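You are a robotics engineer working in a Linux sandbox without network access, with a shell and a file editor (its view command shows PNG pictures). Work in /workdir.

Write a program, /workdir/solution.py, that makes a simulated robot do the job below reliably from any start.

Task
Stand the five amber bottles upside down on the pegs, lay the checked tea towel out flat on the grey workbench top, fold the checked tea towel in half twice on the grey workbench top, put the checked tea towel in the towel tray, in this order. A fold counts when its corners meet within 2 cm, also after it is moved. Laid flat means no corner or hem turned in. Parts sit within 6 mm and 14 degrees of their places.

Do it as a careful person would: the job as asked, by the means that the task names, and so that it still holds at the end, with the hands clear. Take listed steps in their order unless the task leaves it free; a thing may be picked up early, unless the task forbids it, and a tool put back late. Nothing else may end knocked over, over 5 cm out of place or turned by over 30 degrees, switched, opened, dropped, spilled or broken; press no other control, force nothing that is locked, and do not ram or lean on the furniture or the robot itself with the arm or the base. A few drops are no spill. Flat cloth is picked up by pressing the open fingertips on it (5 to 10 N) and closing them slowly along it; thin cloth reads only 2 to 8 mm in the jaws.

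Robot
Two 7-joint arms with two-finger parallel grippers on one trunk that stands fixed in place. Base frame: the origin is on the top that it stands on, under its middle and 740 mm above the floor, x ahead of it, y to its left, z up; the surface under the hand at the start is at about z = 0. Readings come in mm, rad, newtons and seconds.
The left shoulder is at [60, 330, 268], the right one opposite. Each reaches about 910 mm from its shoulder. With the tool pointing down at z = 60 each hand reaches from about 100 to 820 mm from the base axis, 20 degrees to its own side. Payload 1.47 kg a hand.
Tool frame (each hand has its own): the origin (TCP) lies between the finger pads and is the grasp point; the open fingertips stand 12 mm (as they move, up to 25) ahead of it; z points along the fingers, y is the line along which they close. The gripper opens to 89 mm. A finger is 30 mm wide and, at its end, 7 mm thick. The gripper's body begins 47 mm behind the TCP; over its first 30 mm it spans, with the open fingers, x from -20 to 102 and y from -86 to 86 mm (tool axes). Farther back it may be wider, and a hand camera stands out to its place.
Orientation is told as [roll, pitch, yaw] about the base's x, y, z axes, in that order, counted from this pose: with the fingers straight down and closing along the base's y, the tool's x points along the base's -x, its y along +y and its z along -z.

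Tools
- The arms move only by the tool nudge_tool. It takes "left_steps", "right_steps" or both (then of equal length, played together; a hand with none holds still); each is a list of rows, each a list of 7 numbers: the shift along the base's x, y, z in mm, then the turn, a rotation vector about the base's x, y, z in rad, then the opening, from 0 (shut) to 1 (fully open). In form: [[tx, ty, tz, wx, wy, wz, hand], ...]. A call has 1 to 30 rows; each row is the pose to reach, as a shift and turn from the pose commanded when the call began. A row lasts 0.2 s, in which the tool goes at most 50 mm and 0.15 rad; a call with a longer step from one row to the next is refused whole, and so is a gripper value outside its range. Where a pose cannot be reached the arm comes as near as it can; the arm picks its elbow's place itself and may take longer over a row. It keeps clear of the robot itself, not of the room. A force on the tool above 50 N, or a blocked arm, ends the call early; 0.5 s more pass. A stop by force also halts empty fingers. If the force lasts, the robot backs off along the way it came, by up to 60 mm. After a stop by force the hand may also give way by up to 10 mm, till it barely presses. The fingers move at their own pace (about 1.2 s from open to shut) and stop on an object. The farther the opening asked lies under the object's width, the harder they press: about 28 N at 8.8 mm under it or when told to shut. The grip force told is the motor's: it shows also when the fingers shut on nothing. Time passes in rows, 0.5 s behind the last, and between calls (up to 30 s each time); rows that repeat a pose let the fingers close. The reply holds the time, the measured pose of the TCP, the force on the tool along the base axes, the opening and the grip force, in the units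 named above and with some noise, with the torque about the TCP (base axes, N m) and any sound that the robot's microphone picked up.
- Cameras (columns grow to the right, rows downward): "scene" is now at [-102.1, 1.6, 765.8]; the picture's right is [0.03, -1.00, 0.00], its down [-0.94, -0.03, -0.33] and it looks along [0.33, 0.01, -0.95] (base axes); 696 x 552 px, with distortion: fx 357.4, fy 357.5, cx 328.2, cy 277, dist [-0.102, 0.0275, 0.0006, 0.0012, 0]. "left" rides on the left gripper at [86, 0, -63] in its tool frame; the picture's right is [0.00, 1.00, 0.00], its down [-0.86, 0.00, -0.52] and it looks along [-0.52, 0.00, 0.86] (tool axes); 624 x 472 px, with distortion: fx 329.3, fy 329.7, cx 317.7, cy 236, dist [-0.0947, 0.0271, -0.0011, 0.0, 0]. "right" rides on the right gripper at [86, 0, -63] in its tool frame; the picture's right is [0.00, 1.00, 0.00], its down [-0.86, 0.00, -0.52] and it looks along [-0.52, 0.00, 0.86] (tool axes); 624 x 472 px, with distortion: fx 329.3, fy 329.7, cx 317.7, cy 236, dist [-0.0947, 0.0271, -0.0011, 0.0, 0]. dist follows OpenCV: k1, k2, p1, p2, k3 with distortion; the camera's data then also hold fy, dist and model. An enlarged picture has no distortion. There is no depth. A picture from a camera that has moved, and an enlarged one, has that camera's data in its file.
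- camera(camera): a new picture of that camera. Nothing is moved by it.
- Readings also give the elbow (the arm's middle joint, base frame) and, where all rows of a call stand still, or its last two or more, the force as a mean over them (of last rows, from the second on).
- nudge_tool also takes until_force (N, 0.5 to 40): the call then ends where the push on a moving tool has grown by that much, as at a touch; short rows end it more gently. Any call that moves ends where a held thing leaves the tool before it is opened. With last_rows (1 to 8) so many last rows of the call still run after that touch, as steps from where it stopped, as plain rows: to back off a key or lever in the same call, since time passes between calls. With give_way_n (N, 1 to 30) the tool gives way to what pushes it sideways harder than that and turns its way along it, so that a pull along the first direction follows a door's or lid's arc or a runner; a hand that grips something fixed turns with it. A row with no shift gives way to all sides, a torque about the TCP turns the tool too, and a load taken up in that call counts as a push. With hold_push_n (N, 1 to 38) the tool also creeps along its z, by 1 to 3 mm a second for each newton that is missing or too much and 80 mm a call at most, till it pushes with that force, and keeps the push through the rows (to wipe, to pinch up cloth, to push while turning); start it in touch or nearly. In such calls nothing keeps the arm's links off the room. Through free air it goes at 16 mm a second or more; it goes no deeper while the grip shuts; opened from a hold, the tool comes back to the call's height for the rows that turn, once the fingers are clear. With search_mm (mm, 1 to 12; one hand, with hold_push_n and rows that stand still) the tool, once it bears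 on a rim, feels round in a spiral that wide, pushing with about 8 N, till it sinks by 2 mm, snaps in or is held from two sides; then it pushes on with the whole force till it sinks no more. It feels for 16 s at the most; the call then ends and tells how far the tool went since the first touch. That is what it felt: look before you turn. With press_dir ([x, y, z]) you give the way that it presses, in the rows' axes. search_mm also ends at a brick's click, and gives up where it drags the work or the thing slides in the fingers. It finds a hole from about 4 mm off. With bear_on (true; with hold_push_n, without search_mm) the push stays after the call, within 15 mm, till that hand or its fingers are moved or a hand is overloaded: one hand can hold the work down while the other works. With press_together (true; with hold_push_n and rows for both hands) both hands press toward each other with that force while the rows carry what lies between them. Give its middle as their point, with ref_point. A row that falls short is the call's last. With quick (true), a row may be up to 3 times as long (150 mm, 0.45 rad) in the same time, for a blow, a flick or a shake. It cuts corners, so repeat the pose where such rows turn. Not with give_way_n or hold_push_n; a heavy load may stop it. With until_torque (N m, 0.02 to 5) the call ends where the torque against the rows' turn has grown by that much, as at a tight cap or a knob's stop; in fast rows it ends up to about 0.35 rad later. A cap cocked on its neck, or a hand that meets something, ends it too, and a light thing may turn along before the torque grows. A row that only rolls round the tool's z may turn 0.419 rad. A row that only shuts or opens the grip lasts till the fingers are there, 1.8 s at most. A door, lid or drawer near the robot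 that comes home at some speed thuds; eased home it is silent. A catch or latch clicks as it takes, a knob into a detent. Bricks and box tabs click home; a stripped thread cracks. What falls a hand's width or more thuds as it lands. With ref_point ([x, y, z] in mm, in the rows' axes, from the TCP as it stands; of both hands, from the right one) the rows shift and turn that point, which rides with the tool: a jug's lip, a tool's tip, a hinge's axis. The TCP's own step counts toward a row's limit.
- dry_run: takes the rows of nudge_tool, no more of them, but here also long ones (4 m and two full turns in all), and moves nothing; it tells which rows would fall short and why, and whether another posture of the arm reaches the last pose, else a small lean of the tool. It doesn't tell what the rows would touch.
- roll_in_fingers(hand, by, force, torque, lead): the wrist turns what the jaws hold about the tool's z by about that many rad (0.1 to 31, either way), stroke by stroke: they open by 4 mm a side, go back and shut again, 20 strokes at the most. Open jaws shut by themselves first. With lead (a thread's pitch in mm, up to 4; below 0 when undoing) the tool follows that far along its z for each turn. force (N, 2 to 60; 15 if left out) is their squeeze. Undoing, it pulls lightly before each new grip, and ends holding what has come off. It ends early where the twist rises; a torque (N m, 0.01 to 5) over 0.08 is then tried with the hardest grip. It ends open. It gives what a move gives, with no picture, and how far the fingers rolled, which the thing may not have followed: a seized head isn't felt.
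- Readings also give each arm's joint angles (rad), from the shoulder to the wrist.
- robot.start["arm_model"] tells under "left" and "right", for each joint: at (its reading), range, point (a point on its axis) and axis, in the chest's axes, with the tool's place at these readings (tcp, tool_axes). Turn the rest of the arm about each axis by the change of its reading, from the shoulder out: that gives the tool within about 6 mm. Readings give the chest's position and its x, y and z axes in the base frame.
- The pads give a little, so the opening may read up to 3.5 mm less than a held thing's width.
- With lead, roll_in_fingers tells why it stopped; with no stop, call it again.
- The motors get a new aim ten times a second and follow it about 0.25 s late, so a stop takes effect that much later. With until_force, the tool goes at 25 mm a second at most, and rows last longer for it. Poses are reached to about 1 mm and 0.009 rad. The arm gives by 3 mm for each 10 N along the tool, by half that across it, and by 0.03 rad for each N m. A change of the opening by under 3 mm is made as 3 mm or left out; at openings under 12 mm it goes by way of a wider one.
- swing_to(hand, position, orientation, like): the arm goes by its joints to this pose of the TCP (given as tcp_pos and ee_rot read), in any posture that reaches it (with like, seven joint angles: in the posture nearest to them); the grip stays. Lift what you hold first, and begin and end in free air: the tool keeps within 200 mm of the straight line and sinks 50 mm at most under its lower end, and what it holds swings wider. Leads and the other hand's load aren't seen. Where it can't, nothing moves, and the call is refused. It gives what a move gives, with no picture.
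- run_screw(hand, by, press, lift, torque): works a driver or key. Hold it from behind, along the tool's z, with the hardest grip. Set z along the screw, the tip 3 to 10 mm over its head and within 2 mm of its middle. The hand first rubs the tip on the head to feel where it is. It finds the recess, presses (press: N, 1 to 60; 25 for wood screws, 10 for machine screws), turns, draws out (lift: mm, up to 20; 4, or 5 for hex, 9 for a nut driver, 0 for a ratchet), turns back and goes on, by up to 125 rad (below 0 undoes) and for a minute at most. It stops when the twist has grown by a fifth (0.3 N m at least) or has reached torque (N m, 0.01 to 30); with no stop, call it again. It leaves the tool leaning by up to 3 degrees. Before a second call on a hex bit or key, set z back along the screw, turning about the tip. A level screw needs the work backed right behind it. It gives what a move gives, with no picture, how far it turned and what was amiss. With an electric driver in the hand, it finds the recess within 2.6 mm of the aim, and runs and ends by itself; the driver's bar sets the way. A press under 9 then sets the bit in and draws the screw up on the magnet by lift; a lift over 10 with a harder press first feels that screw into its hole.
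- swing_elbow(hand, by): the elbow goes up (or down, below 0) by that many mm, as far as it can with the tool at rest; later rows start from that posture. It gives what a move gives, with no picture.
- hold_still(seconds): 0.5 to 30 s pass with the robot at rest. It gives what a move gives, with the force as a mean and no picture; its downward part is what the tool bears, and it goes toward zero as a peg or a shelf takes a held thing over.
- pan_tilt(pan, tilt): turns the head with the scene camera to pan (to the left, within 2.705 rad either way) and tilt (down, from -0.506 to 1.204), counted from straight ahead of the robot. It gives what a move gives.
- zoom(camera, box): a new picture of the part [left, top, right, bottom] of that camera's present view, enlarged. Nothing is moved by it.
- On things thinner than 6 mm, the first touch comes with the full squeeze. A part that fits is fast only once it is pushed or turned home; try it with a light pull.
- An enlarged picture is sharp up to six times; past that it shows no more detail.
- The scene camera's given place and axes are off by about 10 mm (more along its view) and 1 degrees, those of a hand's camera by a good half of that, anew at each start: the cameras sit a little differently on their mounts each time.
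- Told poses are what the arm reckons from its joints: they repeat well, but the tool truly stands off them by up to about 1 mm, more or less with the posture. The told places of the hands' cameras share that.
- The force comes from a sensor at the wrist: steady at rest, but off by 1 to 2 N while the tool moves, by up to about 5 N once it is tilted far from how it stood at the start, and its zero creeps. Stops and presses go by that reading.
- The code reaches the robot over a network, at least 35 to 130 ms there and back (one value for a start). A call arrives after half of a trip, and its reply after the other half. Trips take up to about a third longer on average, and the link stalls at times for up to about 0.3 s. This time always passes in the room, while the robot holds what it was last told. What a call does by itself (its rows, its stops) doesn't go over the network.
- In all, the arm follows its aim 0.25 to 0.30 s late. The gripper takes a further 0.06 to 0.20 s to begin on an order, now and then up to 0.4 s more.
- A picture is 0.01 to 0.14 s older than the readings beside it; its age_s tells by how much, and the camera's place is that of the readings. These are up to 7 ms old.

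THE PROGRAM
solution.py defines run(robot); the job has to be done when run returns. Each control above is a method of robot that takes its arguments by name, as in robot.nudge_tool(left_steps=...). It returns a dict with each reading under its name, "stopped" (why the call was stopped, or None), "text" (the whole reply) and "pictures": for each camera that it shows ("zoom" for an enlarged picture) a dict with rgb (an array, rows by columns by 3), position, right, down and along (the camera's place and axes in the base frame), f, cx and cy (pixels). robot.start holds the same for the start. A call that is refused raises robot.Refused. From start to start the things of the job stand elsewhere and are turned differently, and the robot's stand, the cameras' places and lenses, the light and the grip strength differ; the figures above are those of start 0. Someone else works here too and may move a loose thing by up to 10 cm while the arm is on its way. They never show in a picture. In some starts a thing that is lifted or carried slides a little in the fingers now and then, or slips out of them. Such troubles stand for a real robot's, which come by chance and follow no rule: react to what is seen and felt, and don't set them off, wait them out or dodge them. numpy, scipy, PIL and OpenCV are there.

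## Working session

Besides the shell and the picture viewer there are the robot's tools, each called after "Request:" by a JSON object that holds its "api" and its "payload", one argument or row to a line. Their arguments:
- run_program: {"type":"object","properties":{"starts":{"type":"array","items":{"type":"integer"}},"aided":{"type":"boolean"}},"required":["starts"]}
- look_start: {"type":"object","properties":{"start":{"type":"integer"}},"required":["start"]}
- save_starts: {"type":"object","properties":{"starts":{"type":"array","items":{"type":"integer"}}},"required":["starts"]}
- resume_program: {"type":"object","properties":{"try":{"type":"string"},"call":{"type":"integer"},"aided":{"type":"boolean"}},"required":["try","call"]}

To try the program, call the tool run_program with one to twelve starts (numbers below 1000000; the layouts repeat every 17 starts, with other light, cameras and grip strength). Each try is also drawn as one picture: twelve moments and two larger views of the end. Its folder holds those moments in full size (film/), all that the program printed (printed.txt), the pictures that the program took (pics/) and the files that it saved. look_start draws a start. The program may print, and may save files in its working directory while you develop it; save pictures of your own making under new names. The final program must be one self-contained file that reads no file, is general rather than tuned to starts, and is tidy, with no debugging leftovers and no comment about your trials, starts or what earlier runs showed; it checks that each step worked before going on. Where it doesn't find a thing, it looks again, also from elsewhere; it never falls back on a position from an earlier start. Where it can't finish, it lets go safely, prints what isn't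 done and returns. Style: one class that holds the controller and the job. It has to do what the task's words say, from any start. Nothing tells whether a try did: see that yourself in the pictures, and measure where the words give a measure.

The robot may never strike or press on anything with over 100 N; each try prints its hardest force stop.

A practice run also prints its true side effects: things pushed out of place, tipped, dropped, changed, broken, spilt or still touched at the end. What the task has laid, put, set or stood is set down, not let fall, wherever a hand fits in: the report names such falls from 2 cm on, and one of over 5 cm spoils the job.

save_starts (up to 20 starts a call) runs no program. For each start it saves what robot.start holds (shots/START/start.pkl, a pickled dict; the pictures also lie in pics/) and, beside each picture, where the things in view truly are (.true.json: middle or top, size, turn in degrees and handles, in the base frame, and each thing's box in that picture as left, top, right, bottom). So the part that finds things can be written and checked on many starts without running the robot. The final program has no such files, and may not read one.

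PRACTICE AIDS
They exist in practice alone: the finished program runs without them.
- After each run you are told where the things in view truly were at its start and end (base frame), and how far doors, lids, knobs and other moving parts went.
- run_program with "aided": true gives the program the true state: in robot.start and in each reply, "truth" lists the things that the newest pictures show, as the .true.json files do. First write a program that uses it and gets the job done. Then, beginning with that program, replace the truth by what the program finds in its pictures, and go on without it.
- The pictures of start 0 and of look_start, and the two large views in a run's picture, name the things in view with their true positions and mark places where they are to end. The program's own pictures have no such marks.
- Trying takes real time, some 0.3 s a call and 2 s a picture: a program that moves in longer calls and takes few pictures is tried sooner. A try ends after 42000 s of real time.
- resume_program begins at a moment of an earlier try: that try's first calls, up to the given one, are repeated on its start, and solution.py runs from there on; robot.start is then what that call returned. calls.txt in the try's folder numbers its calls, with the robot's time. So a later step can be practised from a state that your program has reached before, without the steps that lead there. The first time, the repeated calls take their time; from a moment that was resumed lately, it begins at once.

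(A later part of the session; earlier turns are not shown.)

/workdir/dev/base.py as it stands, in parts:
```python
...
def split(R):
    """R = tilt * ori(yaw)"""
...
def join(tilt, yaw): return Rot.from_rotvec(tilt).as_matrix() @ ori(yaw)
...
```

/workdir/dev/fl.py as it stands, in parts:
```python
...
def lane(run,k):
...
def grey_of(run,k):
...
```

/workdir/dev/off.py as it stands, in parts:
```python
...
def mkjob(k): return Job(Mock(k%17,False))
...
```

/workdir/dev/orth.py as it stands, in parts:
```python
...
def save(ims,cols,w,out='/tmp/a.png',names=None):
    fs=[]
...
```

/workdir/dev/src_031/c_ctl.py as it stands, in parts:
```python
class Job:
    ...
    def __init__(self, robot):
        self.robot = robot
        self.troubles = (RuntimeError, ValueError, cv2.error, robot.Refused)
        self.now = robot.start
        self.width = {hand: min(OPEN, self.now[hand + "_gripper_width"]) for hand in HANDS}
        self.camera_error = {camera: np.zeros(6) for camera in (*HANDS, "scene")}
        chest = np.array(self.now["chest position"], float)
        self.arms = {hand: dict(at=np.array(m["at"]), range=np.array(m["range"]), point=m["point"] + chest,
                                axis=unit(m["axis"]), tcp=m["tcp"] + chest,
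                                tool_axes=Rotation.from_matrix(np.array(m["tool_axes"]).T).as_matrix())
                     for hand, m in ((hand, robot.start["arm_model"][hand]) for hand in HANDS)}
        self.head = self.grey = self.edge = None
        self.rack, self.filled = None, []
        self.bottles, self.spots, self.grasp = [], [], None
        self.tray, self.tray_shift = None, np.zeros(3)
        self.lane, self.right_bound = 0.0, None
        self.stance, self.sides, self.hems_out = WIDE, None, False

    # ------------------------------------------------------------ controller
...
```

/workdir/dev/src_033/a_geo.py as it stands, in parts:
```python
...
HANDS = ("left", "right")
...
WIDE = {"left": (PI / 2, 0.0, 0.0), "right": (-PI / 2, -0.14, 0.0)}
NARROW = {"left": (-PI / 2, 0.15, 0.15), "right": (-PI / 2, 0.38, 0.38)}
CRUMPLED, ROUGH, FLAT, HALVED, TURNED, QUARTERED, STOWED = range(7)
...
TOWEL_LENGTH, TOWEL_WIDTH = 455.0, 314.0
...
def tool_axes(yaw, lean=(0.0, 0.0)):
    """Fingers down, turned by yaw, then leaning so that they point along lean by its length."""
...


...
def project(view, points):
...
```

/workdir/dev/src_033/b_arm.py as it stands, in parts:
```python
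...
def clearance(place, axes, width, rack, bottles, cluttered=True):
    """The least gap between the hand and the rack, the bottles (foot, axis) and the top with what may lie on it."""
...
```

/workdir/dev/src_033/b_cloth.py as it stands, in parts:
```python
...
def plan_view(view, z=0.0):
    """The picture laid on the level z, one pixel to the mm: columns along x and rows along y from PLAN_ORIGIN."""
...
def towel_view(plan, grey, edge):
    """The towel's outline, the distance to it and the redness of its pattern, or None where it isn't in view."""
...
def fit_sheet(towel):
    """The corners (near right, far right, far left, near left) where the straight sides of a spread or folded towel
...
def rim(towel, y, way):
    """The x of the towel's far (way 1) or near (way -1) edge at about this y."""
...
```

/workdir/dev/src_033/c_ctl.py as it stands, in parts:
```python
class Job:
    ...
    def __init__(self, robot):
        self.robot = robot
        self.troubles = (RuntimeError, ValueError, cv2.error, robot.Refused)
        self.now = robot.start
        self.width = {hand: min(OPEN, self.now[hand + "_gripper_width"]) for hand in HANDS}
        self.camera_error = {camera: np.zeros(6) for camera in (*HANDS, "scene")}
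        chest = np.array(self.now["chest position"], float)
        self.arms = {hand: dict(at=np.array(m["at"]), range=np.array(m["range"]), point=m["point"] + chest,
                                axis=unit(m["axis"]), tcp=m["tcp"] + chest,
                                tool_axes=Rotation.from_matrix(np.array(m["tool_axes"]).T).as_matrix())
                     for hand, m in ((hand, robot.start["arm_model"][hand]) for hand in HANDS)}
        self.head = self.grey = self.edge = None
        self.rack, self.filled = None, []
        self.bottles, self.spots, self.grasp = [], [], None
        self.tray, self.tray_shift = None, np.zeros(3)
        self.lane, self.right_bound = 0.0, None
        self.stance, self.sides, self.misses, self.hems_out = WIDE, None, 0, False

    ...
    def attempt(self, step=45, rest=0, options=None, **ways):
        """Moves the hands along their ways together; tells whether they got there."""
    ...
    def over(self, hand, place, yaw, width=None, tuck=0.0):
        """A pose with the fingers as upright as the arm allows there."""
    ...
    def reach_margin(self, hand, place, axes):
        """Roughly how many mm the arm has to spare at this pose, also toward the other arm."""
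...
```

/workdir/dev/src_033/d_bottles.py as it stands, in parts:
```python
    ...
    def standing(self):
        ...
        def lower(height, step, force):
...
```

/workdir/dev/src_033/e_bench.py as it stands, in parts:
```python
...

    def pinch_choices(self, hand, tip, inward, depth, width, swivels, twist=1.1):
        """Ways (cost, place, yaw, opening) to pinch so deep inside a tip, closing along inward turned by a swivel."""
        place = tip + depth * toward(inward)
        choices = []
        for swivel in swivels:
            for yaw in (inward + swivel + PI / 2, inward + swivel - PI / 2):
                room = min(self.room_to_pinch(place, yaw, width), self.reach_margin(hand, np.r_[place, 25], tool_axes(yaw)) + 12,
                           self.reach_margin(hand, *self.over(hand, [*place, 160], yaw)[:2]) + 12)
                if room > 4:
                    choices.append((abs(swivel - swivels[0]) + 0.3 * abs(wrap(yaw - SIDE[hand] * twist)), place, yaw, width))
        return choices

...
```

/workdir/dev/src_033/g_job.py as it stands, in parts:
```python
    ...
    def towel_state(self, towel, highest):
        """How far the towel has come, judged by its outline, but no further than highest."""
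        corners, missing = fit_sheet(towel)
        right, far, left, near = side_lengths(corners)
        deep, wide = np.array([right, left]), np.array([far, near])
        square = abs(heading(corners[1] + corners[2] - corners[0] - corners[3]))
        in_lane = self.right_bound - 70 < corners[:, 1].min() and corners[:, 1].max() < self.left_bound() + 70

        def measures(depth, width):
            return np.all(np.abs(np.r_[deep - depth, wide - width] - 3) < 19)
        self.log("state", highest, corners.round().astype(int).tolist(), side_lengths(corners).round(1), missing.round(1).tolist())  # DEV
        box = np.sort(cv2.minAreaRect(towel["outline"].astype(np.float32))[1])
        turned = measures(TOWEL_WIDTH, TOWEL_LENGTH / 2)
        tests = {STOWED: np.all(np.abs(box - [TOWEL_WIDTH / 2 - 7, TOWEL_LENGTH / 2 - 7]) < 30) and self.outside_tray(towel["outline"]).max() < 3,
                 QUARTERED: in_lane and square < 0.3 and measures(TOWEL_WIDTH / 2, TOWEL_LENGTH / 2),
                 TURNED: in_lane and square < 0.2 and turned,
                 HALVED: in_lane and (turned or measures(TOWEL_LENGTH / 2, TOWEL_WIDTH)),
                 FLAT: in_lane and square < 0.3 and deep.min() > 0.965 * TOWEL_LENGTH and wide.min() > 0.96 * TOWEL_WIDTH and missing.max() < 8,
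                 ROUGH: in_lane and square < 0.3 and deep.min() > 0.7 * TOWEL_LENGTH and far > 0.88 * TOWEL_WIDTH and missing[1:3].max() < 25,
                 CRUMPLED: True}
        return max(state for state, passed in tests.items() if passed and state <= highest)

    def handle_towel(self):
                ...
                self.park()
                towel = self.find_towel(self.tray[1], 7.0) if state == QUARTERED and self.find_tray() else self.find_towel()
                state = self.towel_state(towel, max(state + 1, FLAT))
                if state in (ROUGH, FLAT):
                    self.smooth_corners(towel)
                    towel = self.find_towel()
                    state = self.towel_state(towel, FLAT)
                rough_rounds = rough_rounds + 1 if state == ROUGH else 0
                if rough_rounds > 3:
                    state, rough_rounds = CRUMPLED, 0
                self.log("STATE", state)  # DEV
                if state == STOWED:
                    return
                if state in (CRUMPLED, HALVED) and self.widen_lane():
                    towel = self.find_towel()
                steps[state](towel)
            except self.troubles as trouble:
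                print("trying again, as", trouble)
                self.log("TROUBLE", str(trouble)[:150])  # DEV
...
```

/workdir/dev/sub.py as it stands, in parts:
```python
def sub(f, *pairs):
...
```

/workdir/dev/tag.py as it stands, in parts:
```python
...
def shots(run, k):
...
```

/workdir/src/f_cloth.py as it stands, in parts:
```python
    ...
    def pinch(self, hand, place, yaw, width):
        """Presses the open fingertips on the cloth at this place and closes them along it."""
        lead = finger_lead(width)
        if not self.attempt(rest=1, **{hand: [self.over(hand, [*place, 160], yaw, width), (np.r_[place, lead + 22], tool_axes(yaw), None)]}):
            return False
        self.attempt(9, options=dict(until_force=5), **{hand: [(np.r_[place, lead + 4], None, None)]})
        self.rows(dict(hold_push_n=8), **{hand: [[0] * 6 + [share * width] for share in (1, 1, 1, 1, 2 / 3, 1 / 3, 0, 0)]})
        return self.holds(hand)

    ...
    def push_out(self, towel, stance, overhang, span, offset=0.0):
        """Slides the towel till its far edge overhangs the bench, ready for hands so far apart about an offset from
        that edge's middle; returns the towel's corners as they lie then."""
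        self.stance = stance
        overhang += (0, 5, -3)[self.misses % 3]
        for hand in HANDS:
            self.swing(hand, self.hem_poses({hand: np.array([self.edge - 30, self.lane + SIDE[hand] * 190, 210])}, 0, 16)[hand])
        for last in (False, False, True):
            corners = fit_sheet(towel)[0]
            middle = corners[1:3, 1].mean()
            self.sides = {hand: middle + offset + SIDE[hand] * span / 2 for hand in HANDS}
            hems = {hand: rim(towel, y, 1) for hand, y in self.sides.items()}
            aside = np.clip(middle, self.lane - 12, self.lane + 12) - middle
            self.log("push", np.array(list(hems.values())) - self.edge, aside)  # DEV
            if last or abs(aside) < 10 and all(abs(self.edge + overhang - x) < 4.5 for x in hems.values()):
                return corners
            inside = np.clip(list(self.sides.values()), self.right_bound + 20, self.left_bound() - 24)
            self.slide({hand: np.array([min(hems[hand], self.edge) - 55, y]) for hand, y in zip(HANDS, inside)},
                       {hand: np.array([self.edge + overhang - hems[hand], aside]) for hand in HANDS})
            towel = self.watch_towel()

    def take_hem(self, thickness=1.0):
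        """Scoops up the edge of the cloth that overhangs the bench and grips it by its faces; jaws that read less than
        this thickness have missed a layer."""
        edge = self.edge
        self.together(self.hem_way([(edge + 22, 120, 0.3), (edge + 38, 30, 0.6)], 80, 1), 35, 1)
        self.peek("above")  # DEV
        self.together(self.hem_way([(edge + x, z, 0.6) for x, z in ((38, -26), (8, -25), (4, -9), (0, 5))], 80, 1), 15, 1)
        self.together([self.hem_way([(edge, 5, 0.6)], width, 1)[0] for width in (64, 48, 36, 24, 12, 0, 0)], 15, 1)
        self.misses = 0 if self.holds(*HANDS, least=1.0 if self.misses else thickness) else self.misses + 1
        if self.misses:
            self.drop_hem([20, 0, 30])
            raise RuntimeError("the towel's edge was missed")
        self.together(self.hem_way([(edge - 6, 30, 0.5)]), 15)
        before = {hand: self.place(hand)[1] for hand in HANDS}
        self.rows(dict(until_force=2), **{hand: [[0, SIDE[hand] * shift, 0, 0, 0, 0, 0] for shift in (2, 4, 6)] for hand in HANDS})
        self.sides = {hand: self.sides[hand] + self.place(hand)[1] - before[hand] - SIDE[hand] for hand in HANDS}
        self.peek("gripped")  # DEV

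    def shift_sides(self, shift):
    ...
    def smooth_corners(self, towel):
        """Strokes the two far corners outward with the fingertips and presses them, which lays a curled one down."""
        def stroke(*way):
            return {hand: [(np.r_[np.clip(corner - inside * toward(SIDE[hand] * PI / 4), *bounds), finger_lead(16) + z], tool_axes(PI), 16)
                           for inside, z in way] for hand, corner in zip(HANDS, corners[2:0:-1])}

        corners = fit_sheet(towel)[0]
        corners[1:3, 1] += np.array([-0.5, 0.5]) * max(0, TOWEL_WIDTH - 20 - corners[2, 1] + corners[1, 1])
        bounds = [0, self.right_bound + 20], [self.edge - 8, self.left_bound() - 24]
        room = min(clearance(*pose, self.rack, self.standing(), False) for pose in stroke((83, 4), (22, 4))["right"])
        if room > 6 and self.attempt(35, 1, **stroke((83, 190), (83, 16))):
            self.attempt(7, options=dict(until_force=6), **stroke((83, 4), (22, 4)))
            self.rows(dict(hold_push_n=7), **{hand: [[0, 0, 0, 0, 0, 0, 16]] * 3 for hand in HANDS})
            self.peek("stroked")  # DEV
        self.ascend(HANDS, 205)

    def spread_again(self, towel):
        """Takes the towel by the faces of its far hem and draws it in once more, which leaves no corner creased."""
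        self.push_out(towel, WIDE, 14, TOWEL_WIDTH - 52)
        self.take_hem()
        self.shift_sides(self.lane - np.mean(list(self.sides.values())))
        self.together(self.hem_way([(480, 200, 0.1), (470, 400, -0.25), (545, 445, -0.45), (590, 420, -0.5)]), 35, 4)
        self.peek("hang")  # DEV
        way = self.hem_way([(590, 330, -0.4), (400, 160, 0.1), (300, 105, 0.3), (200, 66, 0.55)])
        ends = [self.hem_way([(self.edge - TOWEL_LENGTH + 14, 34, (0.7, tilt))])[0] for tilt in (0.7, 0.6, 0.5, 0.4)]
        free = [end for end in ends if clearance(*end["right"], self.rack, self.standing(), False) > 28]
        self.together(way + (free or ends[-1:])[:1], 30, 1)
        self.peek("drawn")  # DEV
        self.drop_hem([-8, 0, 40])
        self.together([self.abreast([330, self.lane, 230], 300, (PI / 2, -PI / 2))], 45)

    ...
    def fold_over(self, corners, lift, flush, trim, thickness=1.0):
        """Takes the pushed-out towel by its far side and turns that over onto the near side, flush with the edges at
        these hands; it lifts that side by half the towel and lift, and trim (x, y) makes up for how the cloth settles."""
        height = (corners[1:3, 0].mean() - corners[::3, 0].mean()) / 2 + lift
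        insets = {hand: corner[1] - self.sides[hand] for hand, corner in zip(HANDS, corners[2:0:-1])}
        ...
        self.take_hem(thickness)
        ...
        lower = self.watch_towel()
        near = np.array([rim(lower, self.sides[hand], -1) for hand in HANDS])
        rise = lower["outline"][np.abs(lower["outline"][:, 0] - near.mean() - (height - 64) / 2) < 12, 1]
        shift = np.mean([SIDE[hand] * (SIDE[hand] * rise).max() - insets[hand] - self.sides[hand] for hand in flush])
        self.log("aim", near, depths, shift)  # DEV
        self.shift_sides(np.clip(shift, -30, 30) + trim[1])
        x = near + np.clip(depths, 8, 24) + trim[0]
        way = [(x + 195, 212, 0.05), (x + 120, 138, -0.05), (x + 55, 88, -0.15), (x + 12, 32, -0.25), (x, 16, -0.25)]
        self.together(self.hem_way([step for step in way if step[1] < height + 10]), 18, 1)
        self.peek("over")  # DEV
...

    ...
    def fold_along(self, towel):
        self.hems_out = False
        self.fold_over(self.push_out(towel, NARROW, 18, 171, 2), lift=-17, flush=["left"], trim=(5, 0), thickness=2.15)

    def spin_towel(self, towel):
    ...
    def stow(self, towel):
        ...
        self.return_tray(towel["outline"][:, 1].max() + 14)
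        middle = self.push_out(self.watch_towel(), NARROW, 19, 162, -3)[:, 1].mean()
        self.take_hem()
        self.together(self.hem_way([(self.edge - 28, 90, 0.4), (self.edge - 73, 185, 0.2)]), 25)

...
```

```bash
cd /workdir; for k in 111 118; do grep -B1 "^   state" runs/032_start$k/log.txt | grep -o "^#[0-9]*\|\] \[[-0-9., ]*\]$" | tr '\n' ' '; echo; done; sed -n 1,40p dev/tm.py
```

```text
#166 ] [16.3, 0.2, 191.6, 15.3] #268 ] [3.6, 4.4, 15.9, 6.8] #287 ] [2.4, -0.5, 4.2, 14.7] #306 ] [0.7, 2.7, 12.6, 0.8] #325 ] [2.4, 2.3, 2.5, 12.2] #343 ] [3.6, 2.7, 2.7, 12.5] #363 ] [3.5, 3.6, 2.7, 12.5] #386 ] [1.7, 4.0, 10.3, 1.6] #405 ] [2.3, 3.0, 2.4, 12.2] #415 ] [2.3, 2.9, 3.4, 11.7] #438 ] [1.6, 3.1, 10.3, 0.3] #457 ] [0.9, 2.7, 2.0, 12.1] #476 ] [2.0, 3.0, 10.1, -0.9] #521 ] [-3.6, 4.8, 12.2, 7.9] #540 ] [-0.2, 0.8, 2.6, 12.5] #559 ] [1.1, 1.9, 9.2, 0.9] #579 ] [0.9, 3.7, 12.0, 2.4] #598 ] [-0.6, 2.7, 3.1, -0.9] #617 ] [1.0, 1.3, 9.6, 0.6] #638 ] [0.1, 1.3, 0.0, 0.8] 
#173 ] [16.0, -0.1, 183.2, 15.3] #234 ] [45.2, 39.3, 3.9, 5.8] #288 ] [28.9, 0.7, 24.7, 12.1] #303 ] [0.2, 13.8, -1.1, 21.3] #322 ] [16.9, 2.2, 16.8, 1.4] #342 ] [0.1, 6.2, 3.3, 1.2] #387 ] [5.4, 3.3, 20.2, -0.5] #407 ] [1.8, 4.0, 4.8, -0.8] #426 ] [2.1, 0.8, 20.8, -0.5] #445 ] [0.4, 2.8, 1.0, 0.4] #515 ] [10.5, 17.1, 19.8, 15.8] #534 ] [0.5, 4.8, 2.6, 15.5] #557 ] [4.2, 0.1, 15.4, 0.5] #577 ] [-0.3, 3.9, 1.0, 0.9] #639 ] [14.3, 19.2, 13.6, 1.7] #658 ] [1.5, 4.3, 2.7, 0.1] #677 ] [1.3, 1.0, 16.6, 2.6] #696 ] [0.1, 2.9, 2.2, 13.3] #706 ] [-0.5, 2.9, 1.9, 13.3] 
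"""tm.py run tags starts : towel outlines, corners"""
exec(open('/workdir/dev/orth.py').read())
def bench_grey(view):
    p=plan_view(view); return usual_grey(p[300:1100,280:500])
def crop(im,y0,y1,x0=20,x1=620): return np.ascontiguousarray(im[y0+600:y1+600,x0:x1].transpose(1,0,2)[::-1,::-1])
def draw(p,tw,y,sheet=False,x0=20,x1=620,hw=230):
    im=crop(p,y-hw,y+hw,x0,x1); px=lambda q:(int(round(y+hw-1-q[1])),int(round(x1-1-q[0])))
    if tw is None: return im
    for q in tw['outline']: cv2.circle(im,px(q),0,(0,255,0))
    if sheet:
        for q in fit_sheet(tw)[0]: cv2.circle(im,px(q),3,(0,0,255))
    else:
        for d,t,a in outline_corners(tw):
            if d<4: cv2.line(im,px(t),px(t+25*toward(a)),(0,0,255),2); cv2.putText(im,'%.1f'%d,px(t-14*toward(a)),0,.6,(255,255,0),2)
    return im
if __name__=='__main__':
    run,tags=sys.argv[1:3]; ims=[]; names=[]
    for k in map(int,sys.argv[3:]):
        j=mkjob(k); T=shots(run,k); v=mk(j,[t for t in T if t['tag'] in('scene','bench')][0]); g=bench_grey(v); e=bench_edge(plan_view(v),g)
        for tag in tags.split(','):
            for t in [t for t in T if t['tag']==tag][-1:]:
                p=plan_view(mk(j,t)); tw=towel_view(p,g,e); y=YC[k%17]
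                ims.append(draw(p,tw,y,tag in('rough','flat','fold1','fold2','lower'),*((120,560) if tag in('heap','tip','laid') else (20,620)))); names.append(f'{k}{tag}')
    save(ims,min(6,len(ims)),330 if len(ims)>4 else 460,names=names)
```

```bash
cd /workdir; cat > dev/ears.py <<'E'
import sys
args=sys.argv[1:]; sys.argv=['x']
exec(open('/workdir/dev/fl.py').read().split('\nif __name__')[0])
run=args[0]; ims=[];names=[]
for a in args[1:]:
    k,ns=a.split(':'); k=int(k); T=shots(run,k); e,y=lane(run,k); j=mkjob(k); g=grey_of(run,k)
    for n in ns.split(','):
        t=[t for t in T if t['n']==int(n)][0]; v=mk(j,t); tw=towel_view(plan_view(v,1),g,e); c,m=fit_sheet(tw); i=m.argmax(); q=c[i]
        X,Y=np.meshgrid(np.arange(60,-60,-.4),np.arange(60,-60,-.4),indexing='ij')
        im=cv2.remap(v['rgb'],project(v,np.dstack([q[0]+X,q[1]+Y,0*X+1])).astype(np.float32),None,cv2.INTER_CUBIC)
        ims.append(im); names.append(f'{k}#{n} c{i} {m[i]:.0f}')
save(ims,6,310,names=names)
E
python3 dev/ears.py 032 111:268,287,306,325,386,405,438,521,540,559,579,617 118:303,322,407,426,534,557,677,696 && echo ok
```

```text
ok
```

View /tmp/a.png

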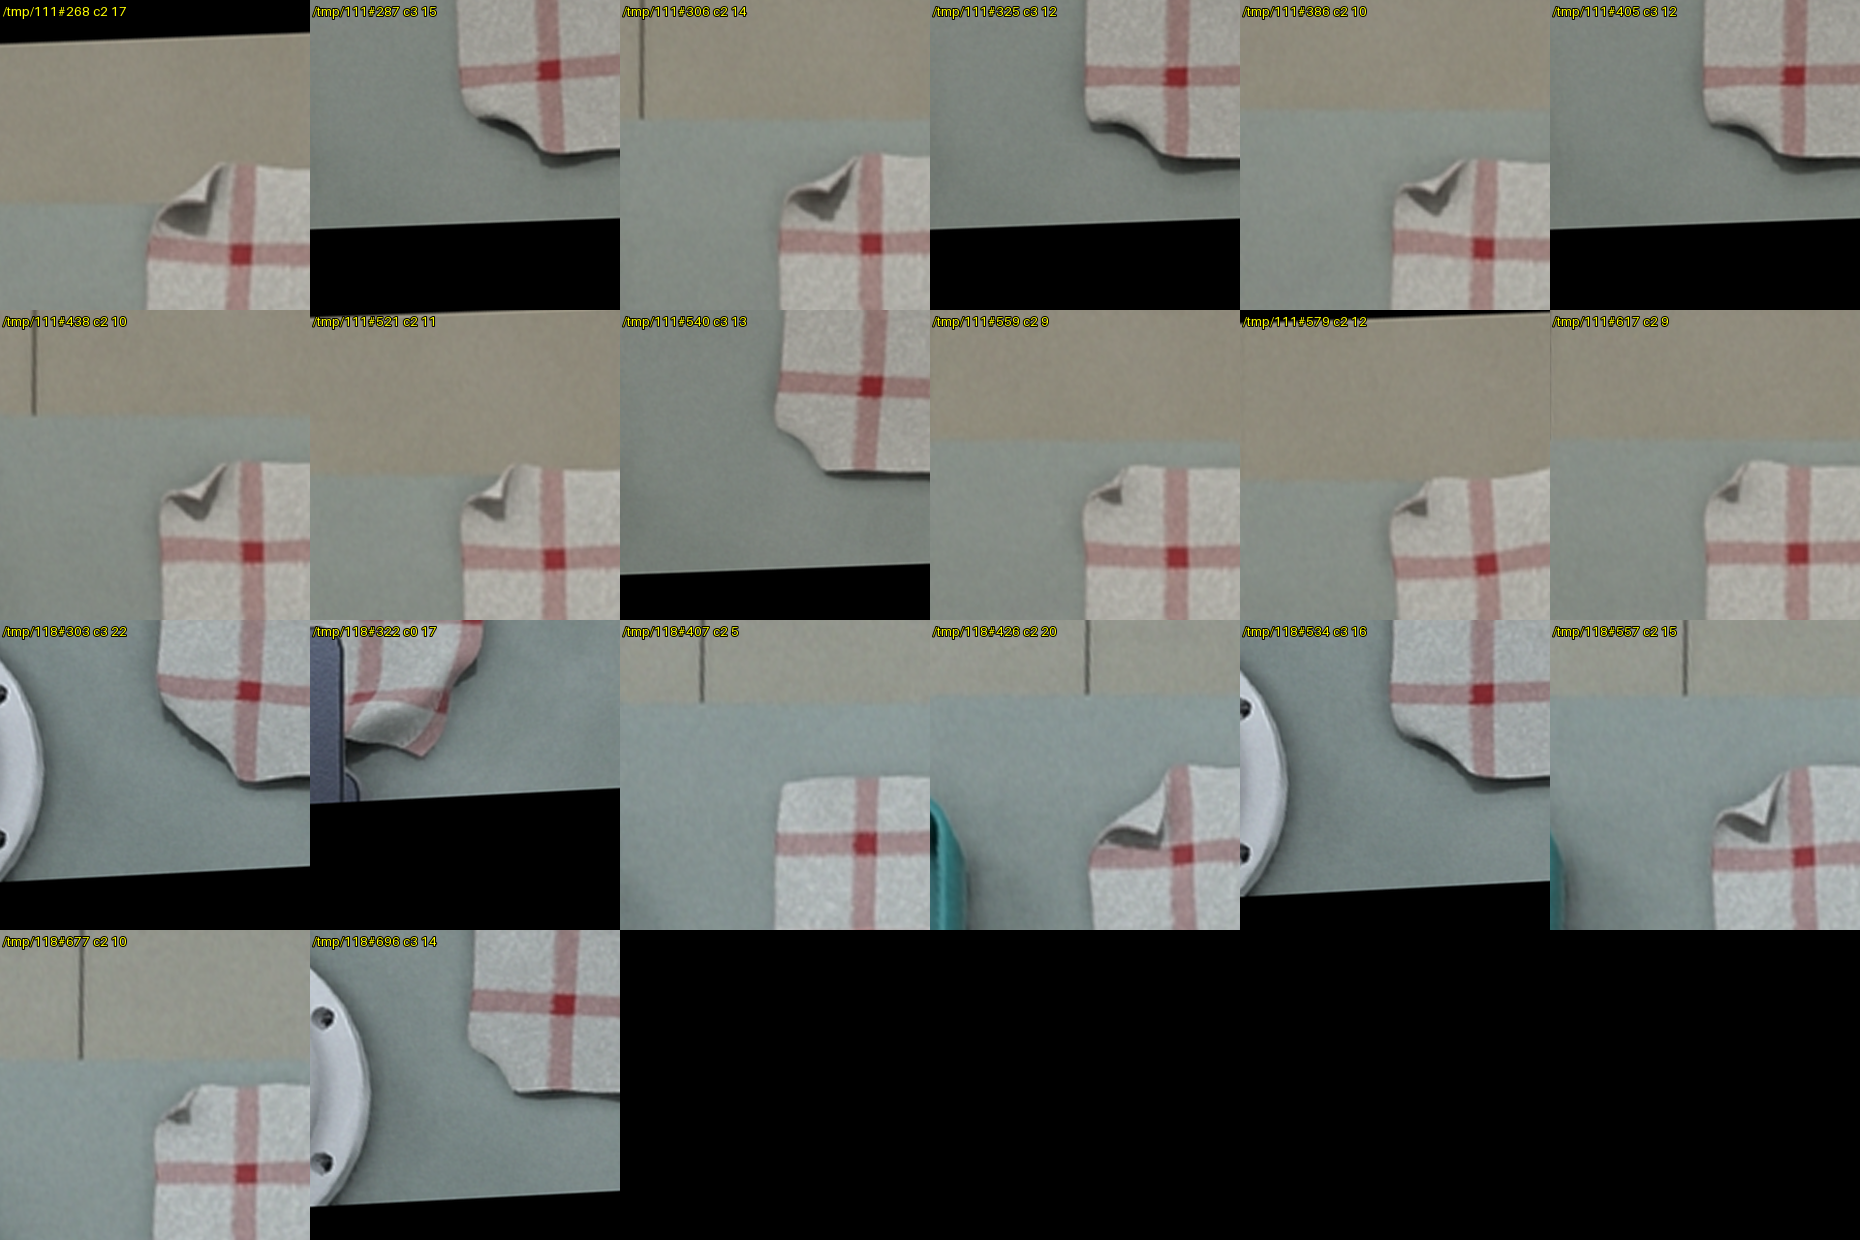

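```bash
cd /workdir; python3 - <<'E'
import re,glob
for f in sorted(glob.glob('runs/03[0-3]_start*/log.txt')):
    st=None; out=[]; L=open(f).read().split('\n'); prev=None
    for i,l in enumerate(L):
        if l.startswith('   STATE'): st=int(l.split()[1]); n=0
        if ' take_hem nudge' in l or ' together nudge' in l:
            pass
        if ' take_hem nudge' in l:
            w=re.findall(r' w([0-9.]+) q',l); out.append('%d:%s/%s'%(st,*w))
        if 'edge was missed' in l:
            j=i
            while ' drop_hem' not in L[j]: j-=1
            w=re.findall(r' w([0-9.]+) q',L[j-1]); out.append('MISS%d:%s'%(st,'/'.join(w)))
    print(f[5:18],' '.join(o for o in out if not o.startswith('1:')))
E
```

```text
030_start68/l 2:2.0/2.0 4:2.3/2.3 5:3.1/4.3
030_start69/l 2:1.9/1.9 4:2.3/2.3 5:4.6/4.2
030_start70/l 2:2.3/6.3 4:2.7/2.3 5:9.7/4.0
030_start71/l 
030_start72/l 2:2.1/2.1 4:2.8/2.4 5:4.5/3.8
030_start73/l 2:1.6/2.0 4:2.4/2.4 5:4.4/4.4
030_start74/l 
030_start75/l 2:2.0/2.0 4:2.4/2.4 5:4.4/4.4
030_start76/l 2:2.0/2.0 4:2.4/2.4 5:4.4/4.4
030_start77/l 2:1.9/1.9 4:2.5/2.5 5:4.3/4.3
030_start82/l 2:2.2/2.2 4:2.5/2.5
030_start83/l 2:2.1/2.1 4:2.9/2.5 5:4.4/4.0
031_start100/ 2:2.1/2.1 4:2.3/2.3 5:4.4/3.9
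031_start85/l 2:2.0/2.0
031_start86/l 2:2.0/2.0 4:2.3/2.3 5:4.3/4.1
031_start87/l 2:1.6/2.0 4:2.9/2.3 5:4.4/4.0
031_start88/l 
031_start89/l MISS1:0.0/1.4 2:11.9/2.2 4:2.5/2.5 5:4.3/4.0
031_start90/l 2:1.9/1.9 4:2.2/2.2 5:4.4/4.4
031_start91/l 
031_start93/l MISS2:2.1/0.0 MISS2:2.1/0.0 MISS2:2.1/0.0 2:2.1/2.1 4:2.1/2.3 2:2.1/2.1 4:1.3/2.3
031_start95/l 
031_start96/l 2:1.9/1.9 4:2.9/2.4 5:4.3/4.1
031_start99/l 2:2.2/2.2 4:2.5/2.5 5:4.3/4.0
032_start102/ 2:1.9/1.9 4:2.4/2.4 5:4.3/4.1
032_start103/ 2:2.1/2.1 4:2.7/2.3 5:4.4/3.1
032_start105/ 2:2.0/2.0 4:2.8/2.5 5:4.5/3.9
032_start106/ 2:2.0/2.0 4:2.8/2.8 5:4.4/4.4
032_start108/ 
032_start109/ 2:2.0/2.0 MISS4:2.0/2.5 2:2.0/2.0 4:2.8/2.5 5:4.5/2.5
032_start110/ 2:1.9/3.2 4:2.6/3.2 5:4.5/3.2
032_start111/ MISS1:0.0/2.1 MISS2:0.4/2.1 2:2.1/2.1
032_start112/ 2:2.0/2.0 4:2.7/2.4 5:4.8/4.4
032_start114/ 2:2.0/2.0 4:2.7/2.4 5:4.4/4.4
032_start115/ 2:2.0/2.0 4:2.9/2.3 5:4.3/3.6
032_start118/ 
033_start108/ 
033_start109/ 
033_start110/ 2:1.9/1.9 4:3.2/2.9 5:4.5/3.5
033_start111/ 
033_start114/ MISS1:0.3/2.0 2:2.0/2.0 4:2.7/2.7 5:4.4/4.1
033_start118/ 
033_start53/l 2:1.9/1.9 4:2.7/2.7 5:4.6/4.6
033_start70/l 2:2.1/2.1 4:3.6/2.7 5:2.7/3.1
033_start75/l 2:2.0/2.0 4:2.4/2.4 5:4.0/4.0
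033_start77/l 2:11.5/1.9 4:2.8/2.8 5:4.3/1.9
033_start85/l 
033_start93/l 2:2.1/2.1 4:2.3/2.3 5:3.1/4.0
```

```bash
cd /workdir; python3 - <<'E'
exec(open('dev/sub.py').read())
sub('f_cloth.py',
'''        if not self.attempt(rest=1, **{hand: [self.over(hand, [*place, 160], yaw, width), (np.r_[place, lead + 22], tool_axes(yaw), None)]}):''',
'''        if not self.attempt(rest=1, **{hand: [self.approach(hand, place, yaw, width), (np.r_[place, lead + 22], tool_axes(yaw), None)]}):''',
'''(0, 5, -3)[self.misses % 3]''', '''(0, 6, -4)[self.misses % 3]''',
'''least=1.0 if self.misses else thickness) else''', '''least=thickness) else''',
'''        room = min(clearance(*pose, self.rack, self.standing(), False) for pose in stroke((83, 4), (22, 4))["right"])
        if room > 6 and self.attempt(35, 1, **stroke((83, 190), (83, 16))):
            self.attempt(7, options=dict(until_force=6), **stroke((83, 4), (22, 4)))
''',
'''        way = stroke((70, 5.7), (22, 5.7))
        room = min(clearance(*pose, self.rack, self.standing(), False) for pose in way["right"])
        if room > 6 and self.attempt(35, 1, **stroke((70, 190), (70, 16))):
            self.attempt(7, options=dict(until_force=6), **way)
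''',
'''[[0, 0, 0, 0, 0, 0, 16]] * 3 for hand in HANDS})''', '''[[0, 0, 0, 0, 0, 0, 16]] * 5 for hand in HANDS})''',
'''        self.push_out(towel, WIDE, 14, TOWEL_WIDTH - 52)
        self.take_hem()
''','''        self.push_out(towel, WIDE, 14, TOWEL_WIDTH - 52)
        self.take_hem()
        self.redraws += 1
''',
'''        near = np.array([rim(lower, self.sides[hand], -1) for hand in HANDS])
        rise = lower["outline"][np.abs(lower["outline"][:, 0] - near.mean() - (height - 64) / 2) < 12, 1]
''','''        middle = rim(lower, np.mean(list(self.sides.values())), -1)
        rise = lower["outline"][np.abs(lower["outline"][:, 0] - middle - (height - 64) / 2) < 12, 1]
''',
'''        self.log("aim", near, depths, shift)  # DEV
        self.shift_sides(np.clip(shift, -30, 30) + trim[1])
''','''        self.shift_sides(np.clip(shift, -30, 30) + trim[1])
        near = np.clip([rim(lower, self.sides[hand], -1) for hand in HANDS], middle - 15, middle + 15)
        self.log("aim", near, depths, shift)  # DEV
''',
'''        self.hems_out = False
        self.fold_over(self.push_out(towel, NARROW, 18, 171, 2), lift=-17, flush=["left"], trim=(5, 0), thickness=2.15)''',
'''        self.hems_out = False
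        corners = self.push_out(towel, NARROW, 18, 171, 2)
        self.fold_over(corners, lift=-17, flush=["left"], trim=(5, 0), thickness=1.0 if self.misses else 2.15)''',
'''NARROW, 19, 162, -3)[:, 1].mean()
        self.take_hem()''','''NARROW, 23, 162, -3)[:, 1].mean()
        self.take_hem(2.9)''')
sub('e_bench.py',
'''    def pinch_choices(self''','''    def approach(self, hand, place, yaw, width):
        """The pose from which the hand comes down to pinch: well up, unless that is out of its reach or near the other arm."""
        high, low = [self.over(hand, [*place, z], yaw, width) for z in (160, 100)]
        return high if self.reach_margin(hand, *high[:2]) > -8 else low

    def pinch_choices(self''',
'''self.reach_margin(hand, *self.over(hand, [*place, 160], yaw)[:2]) + 12)''','''self.reach_margin(hand, *self.approach(hand, place, yaw, width)[:2]) + 12)''')
sub('c_ctl.py','''        self.stance, self.sides, self.misses, self.hems_out = WIDE, None, 0, False''',
'''        self.stance, self.sides, self.hems_out = WIDE, None, False
        self.misses = self.redraws = 0''')
sub('g_job.py',
'''        turned = measures(TOWEL_WIDTH, TOWEL_LENGTH / 2)
''','''        turned = measures(TOWEL_WIDTH, TOWEL_LENGTH / 2)
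        cornered = missing.max() < np.interp(self.redraws, [2, 8], [8, 16])
''',
'''wide.min() > 0.96 * TOWEL_WIDTH and missing.max() < 8,''','''wide.min() > 0.96 * TOWEL_WIDTH and cornered,''',
'''                if rough_rounds > 3:
                    state, rough_rounds = CRUMPLED, 0
''','''                if rough_rounds > 4 or state == QUARTERED and self.misses > 2:
                    state, rough_rounds, self.misses = CRUMPLED, 0, 0
''')
E
./build.sh x4
(python3 dev/mk.py q 0 1 2 7 | grep -v "^   pinch\|move tray\|bench" > /tmp/m1 2>&1 &
FLAP=left TIPX=262 TIPY=136 python3 dev/mk.py q 6 4 > /tmp/m2 2>&1 &
FLAP=left TIPX=265 python3 dev/mk.py q 4 6 12 | grep -v "^   pinch\|move tray\|bench" > /tmp/m3 2>&1 &
FLAP=right TIPX=262 TIPY=136 python3 dev/mk.py q 8 6 0 > /tmp/m4 2>&1 &
wait); for i in 1 2 3 4; do echo "--- $i"; cut -c1-200 /tmp/m$i | head -50; done
```

```text
--- 1
== 0
calls 161 time 372
== 1
calls 161 time 378
== 2
119 fold_along fold_over {'CLEAR right': 7} l[350, 196, 42] r[348, 2, 44]
120 fold_along drop_hem {'CLEAR right': 6} l[341, 203, 86] r[338, -15, 84]
calls 161 time 376
== 7
calls 161 time 376
--- 2
== 6
   bench 535.5 -68.04 111.0
   move tray [311. 337.   9.] [311. 469.   0.]
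   pinch right [287.24   1.87] -0.47 70
   pinch left [310.58 165.11] -2.23 54
   pinch right [295.03 268.32] -0.47 46
41 spread spread {'GAP': (3, 'fore', 'wrist')} l[540, 199, 440] r[540, 23, 440]
71 spread_again drop_hem {'BASE left': 7} l[103, 247, 93] r[101, -22, 91]
72 spread_again ascend {'BASE left': 7} l[103, 247, 180] r[101, -22, 180]
   move tray [311. 469.   0.] [311. 364.   0.]
   move tray [311. 364.   0.] [311. 337.   9.]
calls 170 time 395
== 4
   bench 535.5 -44.63 111.0
   move tray [313. 382.  11.] [313. 492.   0.]
   pinch right [287.24   1.87] -0.47 70
20 spread pinch {'CLEAR right': 9} r[287, 2, 23]
21 spread pinch {'CLEAR right': 9} r[287, 2, 23]
   pinch left [310.58 165.11] -2.23 54
   pinch right [295.03 268.32] -0.47 46
41 spread spread {'GAP': (3, 'fore', 'wrist')} l[540, 199, 440] r[540, 23, 440]
70 spread_again drop_hem {'BASE left': 7} l[103, 247, 93] r[97, -22, 94]
71 spread_again ascend {'BASE left': 7} l[103, 247, 180] r[97, -22, 180]
   move tray [313. 492.   0.] [313. 382.   0.]
calls 161 time 378
--- 3
== 4
20 spread pinch {'CLEAR right': 9} r[287, 2, 23]
21 spread pinch {'CLEAR right': 9} r[287, 2, 23]
70 spread_again drop_hem {'BASE left': 7} l[103, 247, 93] r[97, -22, 94]
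71 spread_again ascend {'BASE left': 7} l[103, 247, 180] r[97, -22, 180]
calls 161 time 379
== 6
71 spread_again drop_hem {'BASE left': 7} l[103, 247, 93] r[101, -22, 91]
72 spread_again ascend {'BASE left': 7} l[103, 247, 180] r[101, -22, 180]
calls 170 time 395
== 12
calls 161 time 373
--- 4
== 8
   bench 535.5 -241.81 -59.81
   move tray [307. 286.  -5.] [307. 295.   0.]
   pinch right [287.24 -98.13] -0.47 70
   pinch left [310.58  -5.69] -2.23 54
   pinch left [ 295.04 -141.14] 0.47 46
calls 153 time 358
== 6
   bench 535.5 -68.04 111.0
   move tray [311. 337.   9.] [311. 469.   0.]
   pinch right [287.24   1.87] -0.47 70
   pinch left [310.58 165.11] -2.23 54
   pinch left [295.03  29.68] 0.47 46
70 spread_again drop_hem {'BASE left': 7} l[103, 247, 93] r[101, -22, 91]
71 spread_again ascend {'BASE left': 7} l[103, 247, 180] r[101, -22, 180]
   move tray [311. 469.   0.] [311. 364.   0.]
   move tray [311. 364.   0.] [311. 337.   9.]
calls 169 time 393
== 0
   bench 535.5 -144.81 37.19
   move tray [328. 337.  16.] [328. 392.   0.]
   pinch right [287.24   1.87] -0.47 70
   pinch left [310.58  91.31] -2.23 54
   pinch left [295.03 -44.14] 0.47 46
   move tray [328. 392.   0.] [328. 337.  16.]
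calls 161 time 372
```

```bash
cd /workdir; cat > dev/aimchk.py <<'E'
import sys,glob
args=sys.argv[1:]; sys.argv=['x']
exec(open('/workdir/dev/fl.py').read().split('\nif __name__')[0])
for f in args:
    run,k=f.split('/')[-1].split('_start'); k=int(k); L=open('/workdir/'+f+'/log.txt').read().split('\n')
    idx=[i for i,l in enumerate(L) if l.startswith('   aim')]
    if not idx: continue
    T=shots(run,k); e,y=lane(run,k); j=mkjob(k); g=grey_of(run,k); out=[]
    for i in idx:
        m=i
        while not L[m].startswith('#'): m-=1
        n=int(L[m].split()[0][1:]); t=[t for t in T if t['n']==n][0]; tw=towel_view(plan_view(mk(j,t),1),g,e)
        ys=[t['rep'][h+'_tcp_pos'][1] for h in HANDS]; mid=rim(tw,np.mean(ys),-1); sh=float(L[i].split()[-1]); old=eval(L[i].split(' ',4)[4].split(']')[0]+']')
        out.append('mid %.0f old %s new %s sh %.0f'%(mid,np.round(old).astype(int).tolist(),[int(round(rim(tw,q+np.clip(sh,-30,30),-1))) for q in ys],sh))
    print(run,k,' | '.join(out),flush=True)
E
nproc; (python3 dev/aimchk.py runs/033_start* > /tmp/a1 & python3 dev/aimchk.py runs/032_start* > /tmp/a2 & python3 dev/aimchk.py runs/031_start* > /tmp/a3 & wait); cat /tmp/a1 /tmp/a2 /tmp/a3
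```

```text
2
033 110 mid 265 old [264, 263] new [265, 263] sh 2 | mid 337 old [338, 336] new [338, 336] sh -1
033 114 mid 256 old [255, 253] new [255, 253] sh -4 | mid 342 old [341, 342] new [340, 342] sh -0
033 53 mid 262 old [260, 259] new [260, 259] sh 3 | mid 334 old [337, 333] new [337, 333] sh 8
033 70 mid 258 old [349, 262] new [252, 264] sh -22 | mid 340 old [353, 463] new [358, 344] sh 29
033 75 mid 260 old [258, 257] new [258, 257] sh 5 | mid 336 old [337, 336] new [337, 336] sh 7
033 77 mid 265 old [267, 258] new [267, 258] sh 8 | mid 345 old [343, 348] new [343, 348] sh -6
033 93 mid 261 old [259, 258] new [259, 259] sh -4 | mid 337 old [337, 336] new [337, 336] sh 2
032 102 mid 260 old [256, 261] new [256, 261] sh -5 | mid 336 old [338, 334] new [338, 334] sh 4
032 103 mid 261 old [259, 261] new [260, 261] sh 2 | mid 337 old [340, 334] new [341, 334] sh 6
032 105 mid 258 old [256, 255] new [256, 255] sh -4 | mid 340 old [343, 335] new [344, 335] sh 14
032 106 mid 264 old [266, 260] new [263, 260] sh -7 | mid 344 old [347, 344] new [347, 344] sh 13
032 109 mid 271 old [268, 265] new [268, 265] sh 4 | mid 272 old [273, 268] new [273, 268] sh 1 | mid 340 old [340, 342] new [340, 342] sh 5
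032 110 mid 259 old [259, 261] new [258, 261] sh -15 | mid 331 old [340, 333] new [340, 333] sh -5
032 111 mid 261 old [256, 261] new [256, 261] sh -6
032 112 mid 257 old [253, 263] new [253, 263] sh -4 | mid 341 old [344, 340] new [345, 340] sh 7
032 114 mid 263 old [263, 264] new [260, 264] sh -12 | mid 334 old [337, 333] new [337, 332] sh 5
032 115 mid 257 old [254, 251] new [254, 251] sh -1 | mid 336 old [342, 330] new [344, 330] sh 14
031 100 mid 265 old [267, 261] new [267, 261] sh 0 | mid 332 old [334, 331] new [335, 331] sh 5
031 85 mid 261 old [266, 260] new [266, 260] sh -0
031 86 mid 263 old [261, 261] new [262, 261] sh 1 | mid 332 old [335, 328] new [336, 328] sh 9
031 87 mid 256 old [251, 256] new [251, 256] sh -1 | mid 330 old [336, 326] new [338, 326] sh 15
031 89 mid 274 old [273, 275] new [275, 270] sh 11 | mid 334 old [336, 333] new [336, 333] sh -4
031 90 mid 264 old [264, 264] new [264, 264] sh -6 | mid 337 old [338, 336] new [338, 335] sh 0
031 93 mid 258 old [258, 255] new [258, 255] sh 1 | mid 330 old [329, 331] new [329, 332] sh -14 | mid 260 old [259, 259] new [260, 259] sh 7 | mid 321 old [323, 320] new [323, 320] sh -14
031 96 mid 253 old [254, 249] new [257, 250] sh 15 | mid 332 old [337, 328] new [338, 328] sh 7
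031 99 mid 260 old [257, 259] new [257, 259] sh 2 | mid 330 old [335, 327] new [335, 327] sh 8
```

```bash
cd /workdir; python3 - <<'E'
import re,glob
for f in sorted(glob.glob('runs/0[23][0-9]_start*/log.txt')):
    if int(f[5:8])<26: continue
    r=0;t=0;n=0;rb=tb=None
    for l in open(f):
        m=re.match(r'#(\d+) (\S+) \S+ t=([0-9.]+) r(\d+)',l)
        if m: n+=1; r+=int(m[4]); t=float(m[3])
        if l.startswith('   bench'): rb,tb=r,t
    if rb is not None and t>tb: print(f[5:18],'bench at %d s, %d min; end %d s, %d min, cloth %.1f s/s'%(tb,rb/60,t,r/60,(r-rb)/(t-tb)))
E
```

```text
029_start51/l bench at 267 s, 22 min; end 820 s, 134 min, cloth 12.2 s/s
029_start52/l bench at 259 s, 21 min; end 845 s, 134 min, cloth 11.6 s/s
029_start53/l bench at 256 s, 20 min; end 828 s, 103 min, cloth 8.7 s/s
029_start54/l bench at 260 s, 21 min; end 846 s, 120 min, cloth 10.2 s/s
029_start55/l bench at 261 s, 21 min; end 873 s, 134 min, cloth 11.1 s/s
029_start57/l bench at 267 s, 21 min; end 931 s, 134 min, cloth 10.1 s/s
029_start59/l bench at 296 s, 23 min; end 792 s, 103 min, cloth 9.6 s/s
029_start61/l bench at 266 s, 21 min; end 836 s, 134 min, cloth 11.8 s/s
029_start62/l bench at 251 s, 21 min; end 902 s, 133 min, cloth 10.4 s/s
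029_start63/l bench at 268 s, 21 min; end 606 s, 73 min, cloth 9.1 s/s
029_start64/l bench at 252 s, 20 min; end 890 s, 118 min, cloth 9.1 s/s
029_start66/l bench at 258 s, 21 min; end 830 s, 134 min, cloth 11.9 s/s
030_start68/l bench at 23 s, 1 min; end 358 s, 56 min, cloth 10.0 s/s
030_start69/l bench at 25 s, 1 min; end 395 s, 65 min, cloth 10.3 s/s
030_start70/l bench at 25 s, 1 min; end 431 s, 69 min, cloth 10.1 s/s
030_start71/l bench at 24 s, 1 min; end 506 s, 112 min, cloth 13.7 s/s
030_start72/l bench at 22 s, 1 min; end 376 s, 66 min, cloth 11.1 s/s
030_start73/l bench at 23 s, 1 min; end 368 s, 63 min, cloth 10.8 s/s
030_start74/l bench at 23 s, 1 min; end 515 s, 112 min, cloth 13.6 s/s
030_start75/l bench at 25 s, 1 min; end 506 s, 85 min, cloth 10.5 s/s
030_start76/l bench at 24 s, 1 min; end 398 s, 73 min, cloth 11.6 s/s
030_start77/l bench at 22 s, 1 min; end 511 s, 95 min, cloth 11.5 s/s
030_start82/l bench at 25 s, 1 min; end 582 s, 112 min, cloth 11.9 s/s
030_start83/l bench at 24 s, 1 min; end 459 s, 84 min, cloth 11.5 s/s
031_start100/ bench at 245 s, 22 min; end 634 s, 104 min, cloth 12.6 s/s
031_start85/l bench at 259 s, 25 min; end 1013 s, 199 min, cloth 13.8 s/s
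031_start86/l bench at 267 s, 23 min; end 703 s, 110 min, cloth 11.9 s/s
031_start87/l bench at 251 s, 24 min; end 784 s, 150 min, cloth 14.2 s/s
031_start89/l bench at 269 s, 26 min; end 862 s, 164 min, cloth 13.9 s/s
031_start90/l bench at 267 s, 27 min; end 654 s, 113 min, cloth 13.4 s/s
031_start93/l bench at 249 s, 22 min; end 1188 s, 199 min, cloth 11.3 s/s
031_start96/l bench at 263 s, 24 min; end 607 s, 92 min, cloth 11.8 s/s
031_start99/l bench at 254 s, 25 min; end 611 s, 100 min, cloth 12.6 s/s
032_start102/ bench at 255 s, 14 min; end 924 s, 104 min, cloth 8.1 s/s
032_start103/ bench at 258 s, 14 min; end 689 s, 70 min, cloth 7.8 s/s
032_start105/ bench at 259 s, 14 min; end 607 s, 58 min, cloth 7.5 s/s
032_start106/ bench at 285 s, 16 min; end 1055 s, 118 min, cloth 8.0 s/s
032_start108/ bench at 251 s, 14 min; end 1273 s, 163 min, cloth 8.8 s/s
032_start109/ bench at 291 s, 16 min; end 1423 s, 164 min, cloth 7.8 s/s
032_start110/ bench at 271 s, 15 min; end 692 s, 71 min, cloth 8.0 s/s
032_start111/ bench at 257 s, 15 min; end 1362 s, 135 min, cloth 6.5 s/s
032_start112/ bench at 263 s, 15 min; end 984 s, 113 min, cloth 8.1 s/s
032_start114/ bench at 270 s, 14 min; end 768 s, 82 min, cloth 8.1 s/s
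032_start115/ bench at 259 s, 14 min; end 641 s, 68 min, cloth 8.4 s/s
032_start118/ bench at 267 s, 14 min; end 1562 s, 163 min, cloth 6.9 s/s
033_start108/ bench at 23 s, 2 min; end 441 s, 89 min, cloth 12.6 s/s
033_start109/ bench at 23 s, 2 min; end 481 s, 91 min, cloth 11.7 s/s
033_start110/ bench at 23 s, 2 min; end 552 s, 81 min, cloth 9.0 s/s
033_start111/ bench at 23 s, 2 min; end 392 s, 90 min, cloth 14.3 s/s
033_start114/ bench at 25 s, 2 min; end 484 s, 68 min, cloth 8.6 s/s
033_start118/ bench at 24 s, 2 min; end 421 s, 90 min, cloth 13.3 s/s
033_start53/l bench at 25 s, 2 min; end 458 s, 69 min, cloth 9.3 s/s
033_start70/l bench at 23 s, 2 min; end 558 s, 90 min, cloth 9.9 s/s
033_start75/l bench at 25 s, 2 min; end 481 s, 74 min, cloth 9.5 s/s
033_start77/l bench at 23 s, 2 min; end 392 s, 56 min, cloth 8.9 s/s
033_start85/l bench at 23 s, 2 min; end 443 s, 89 min, cloth 12.5 s/s
033_start93/l bench at 22 s, 2 min; end 492 s, 75 min, cloth 9.4 s/s
```

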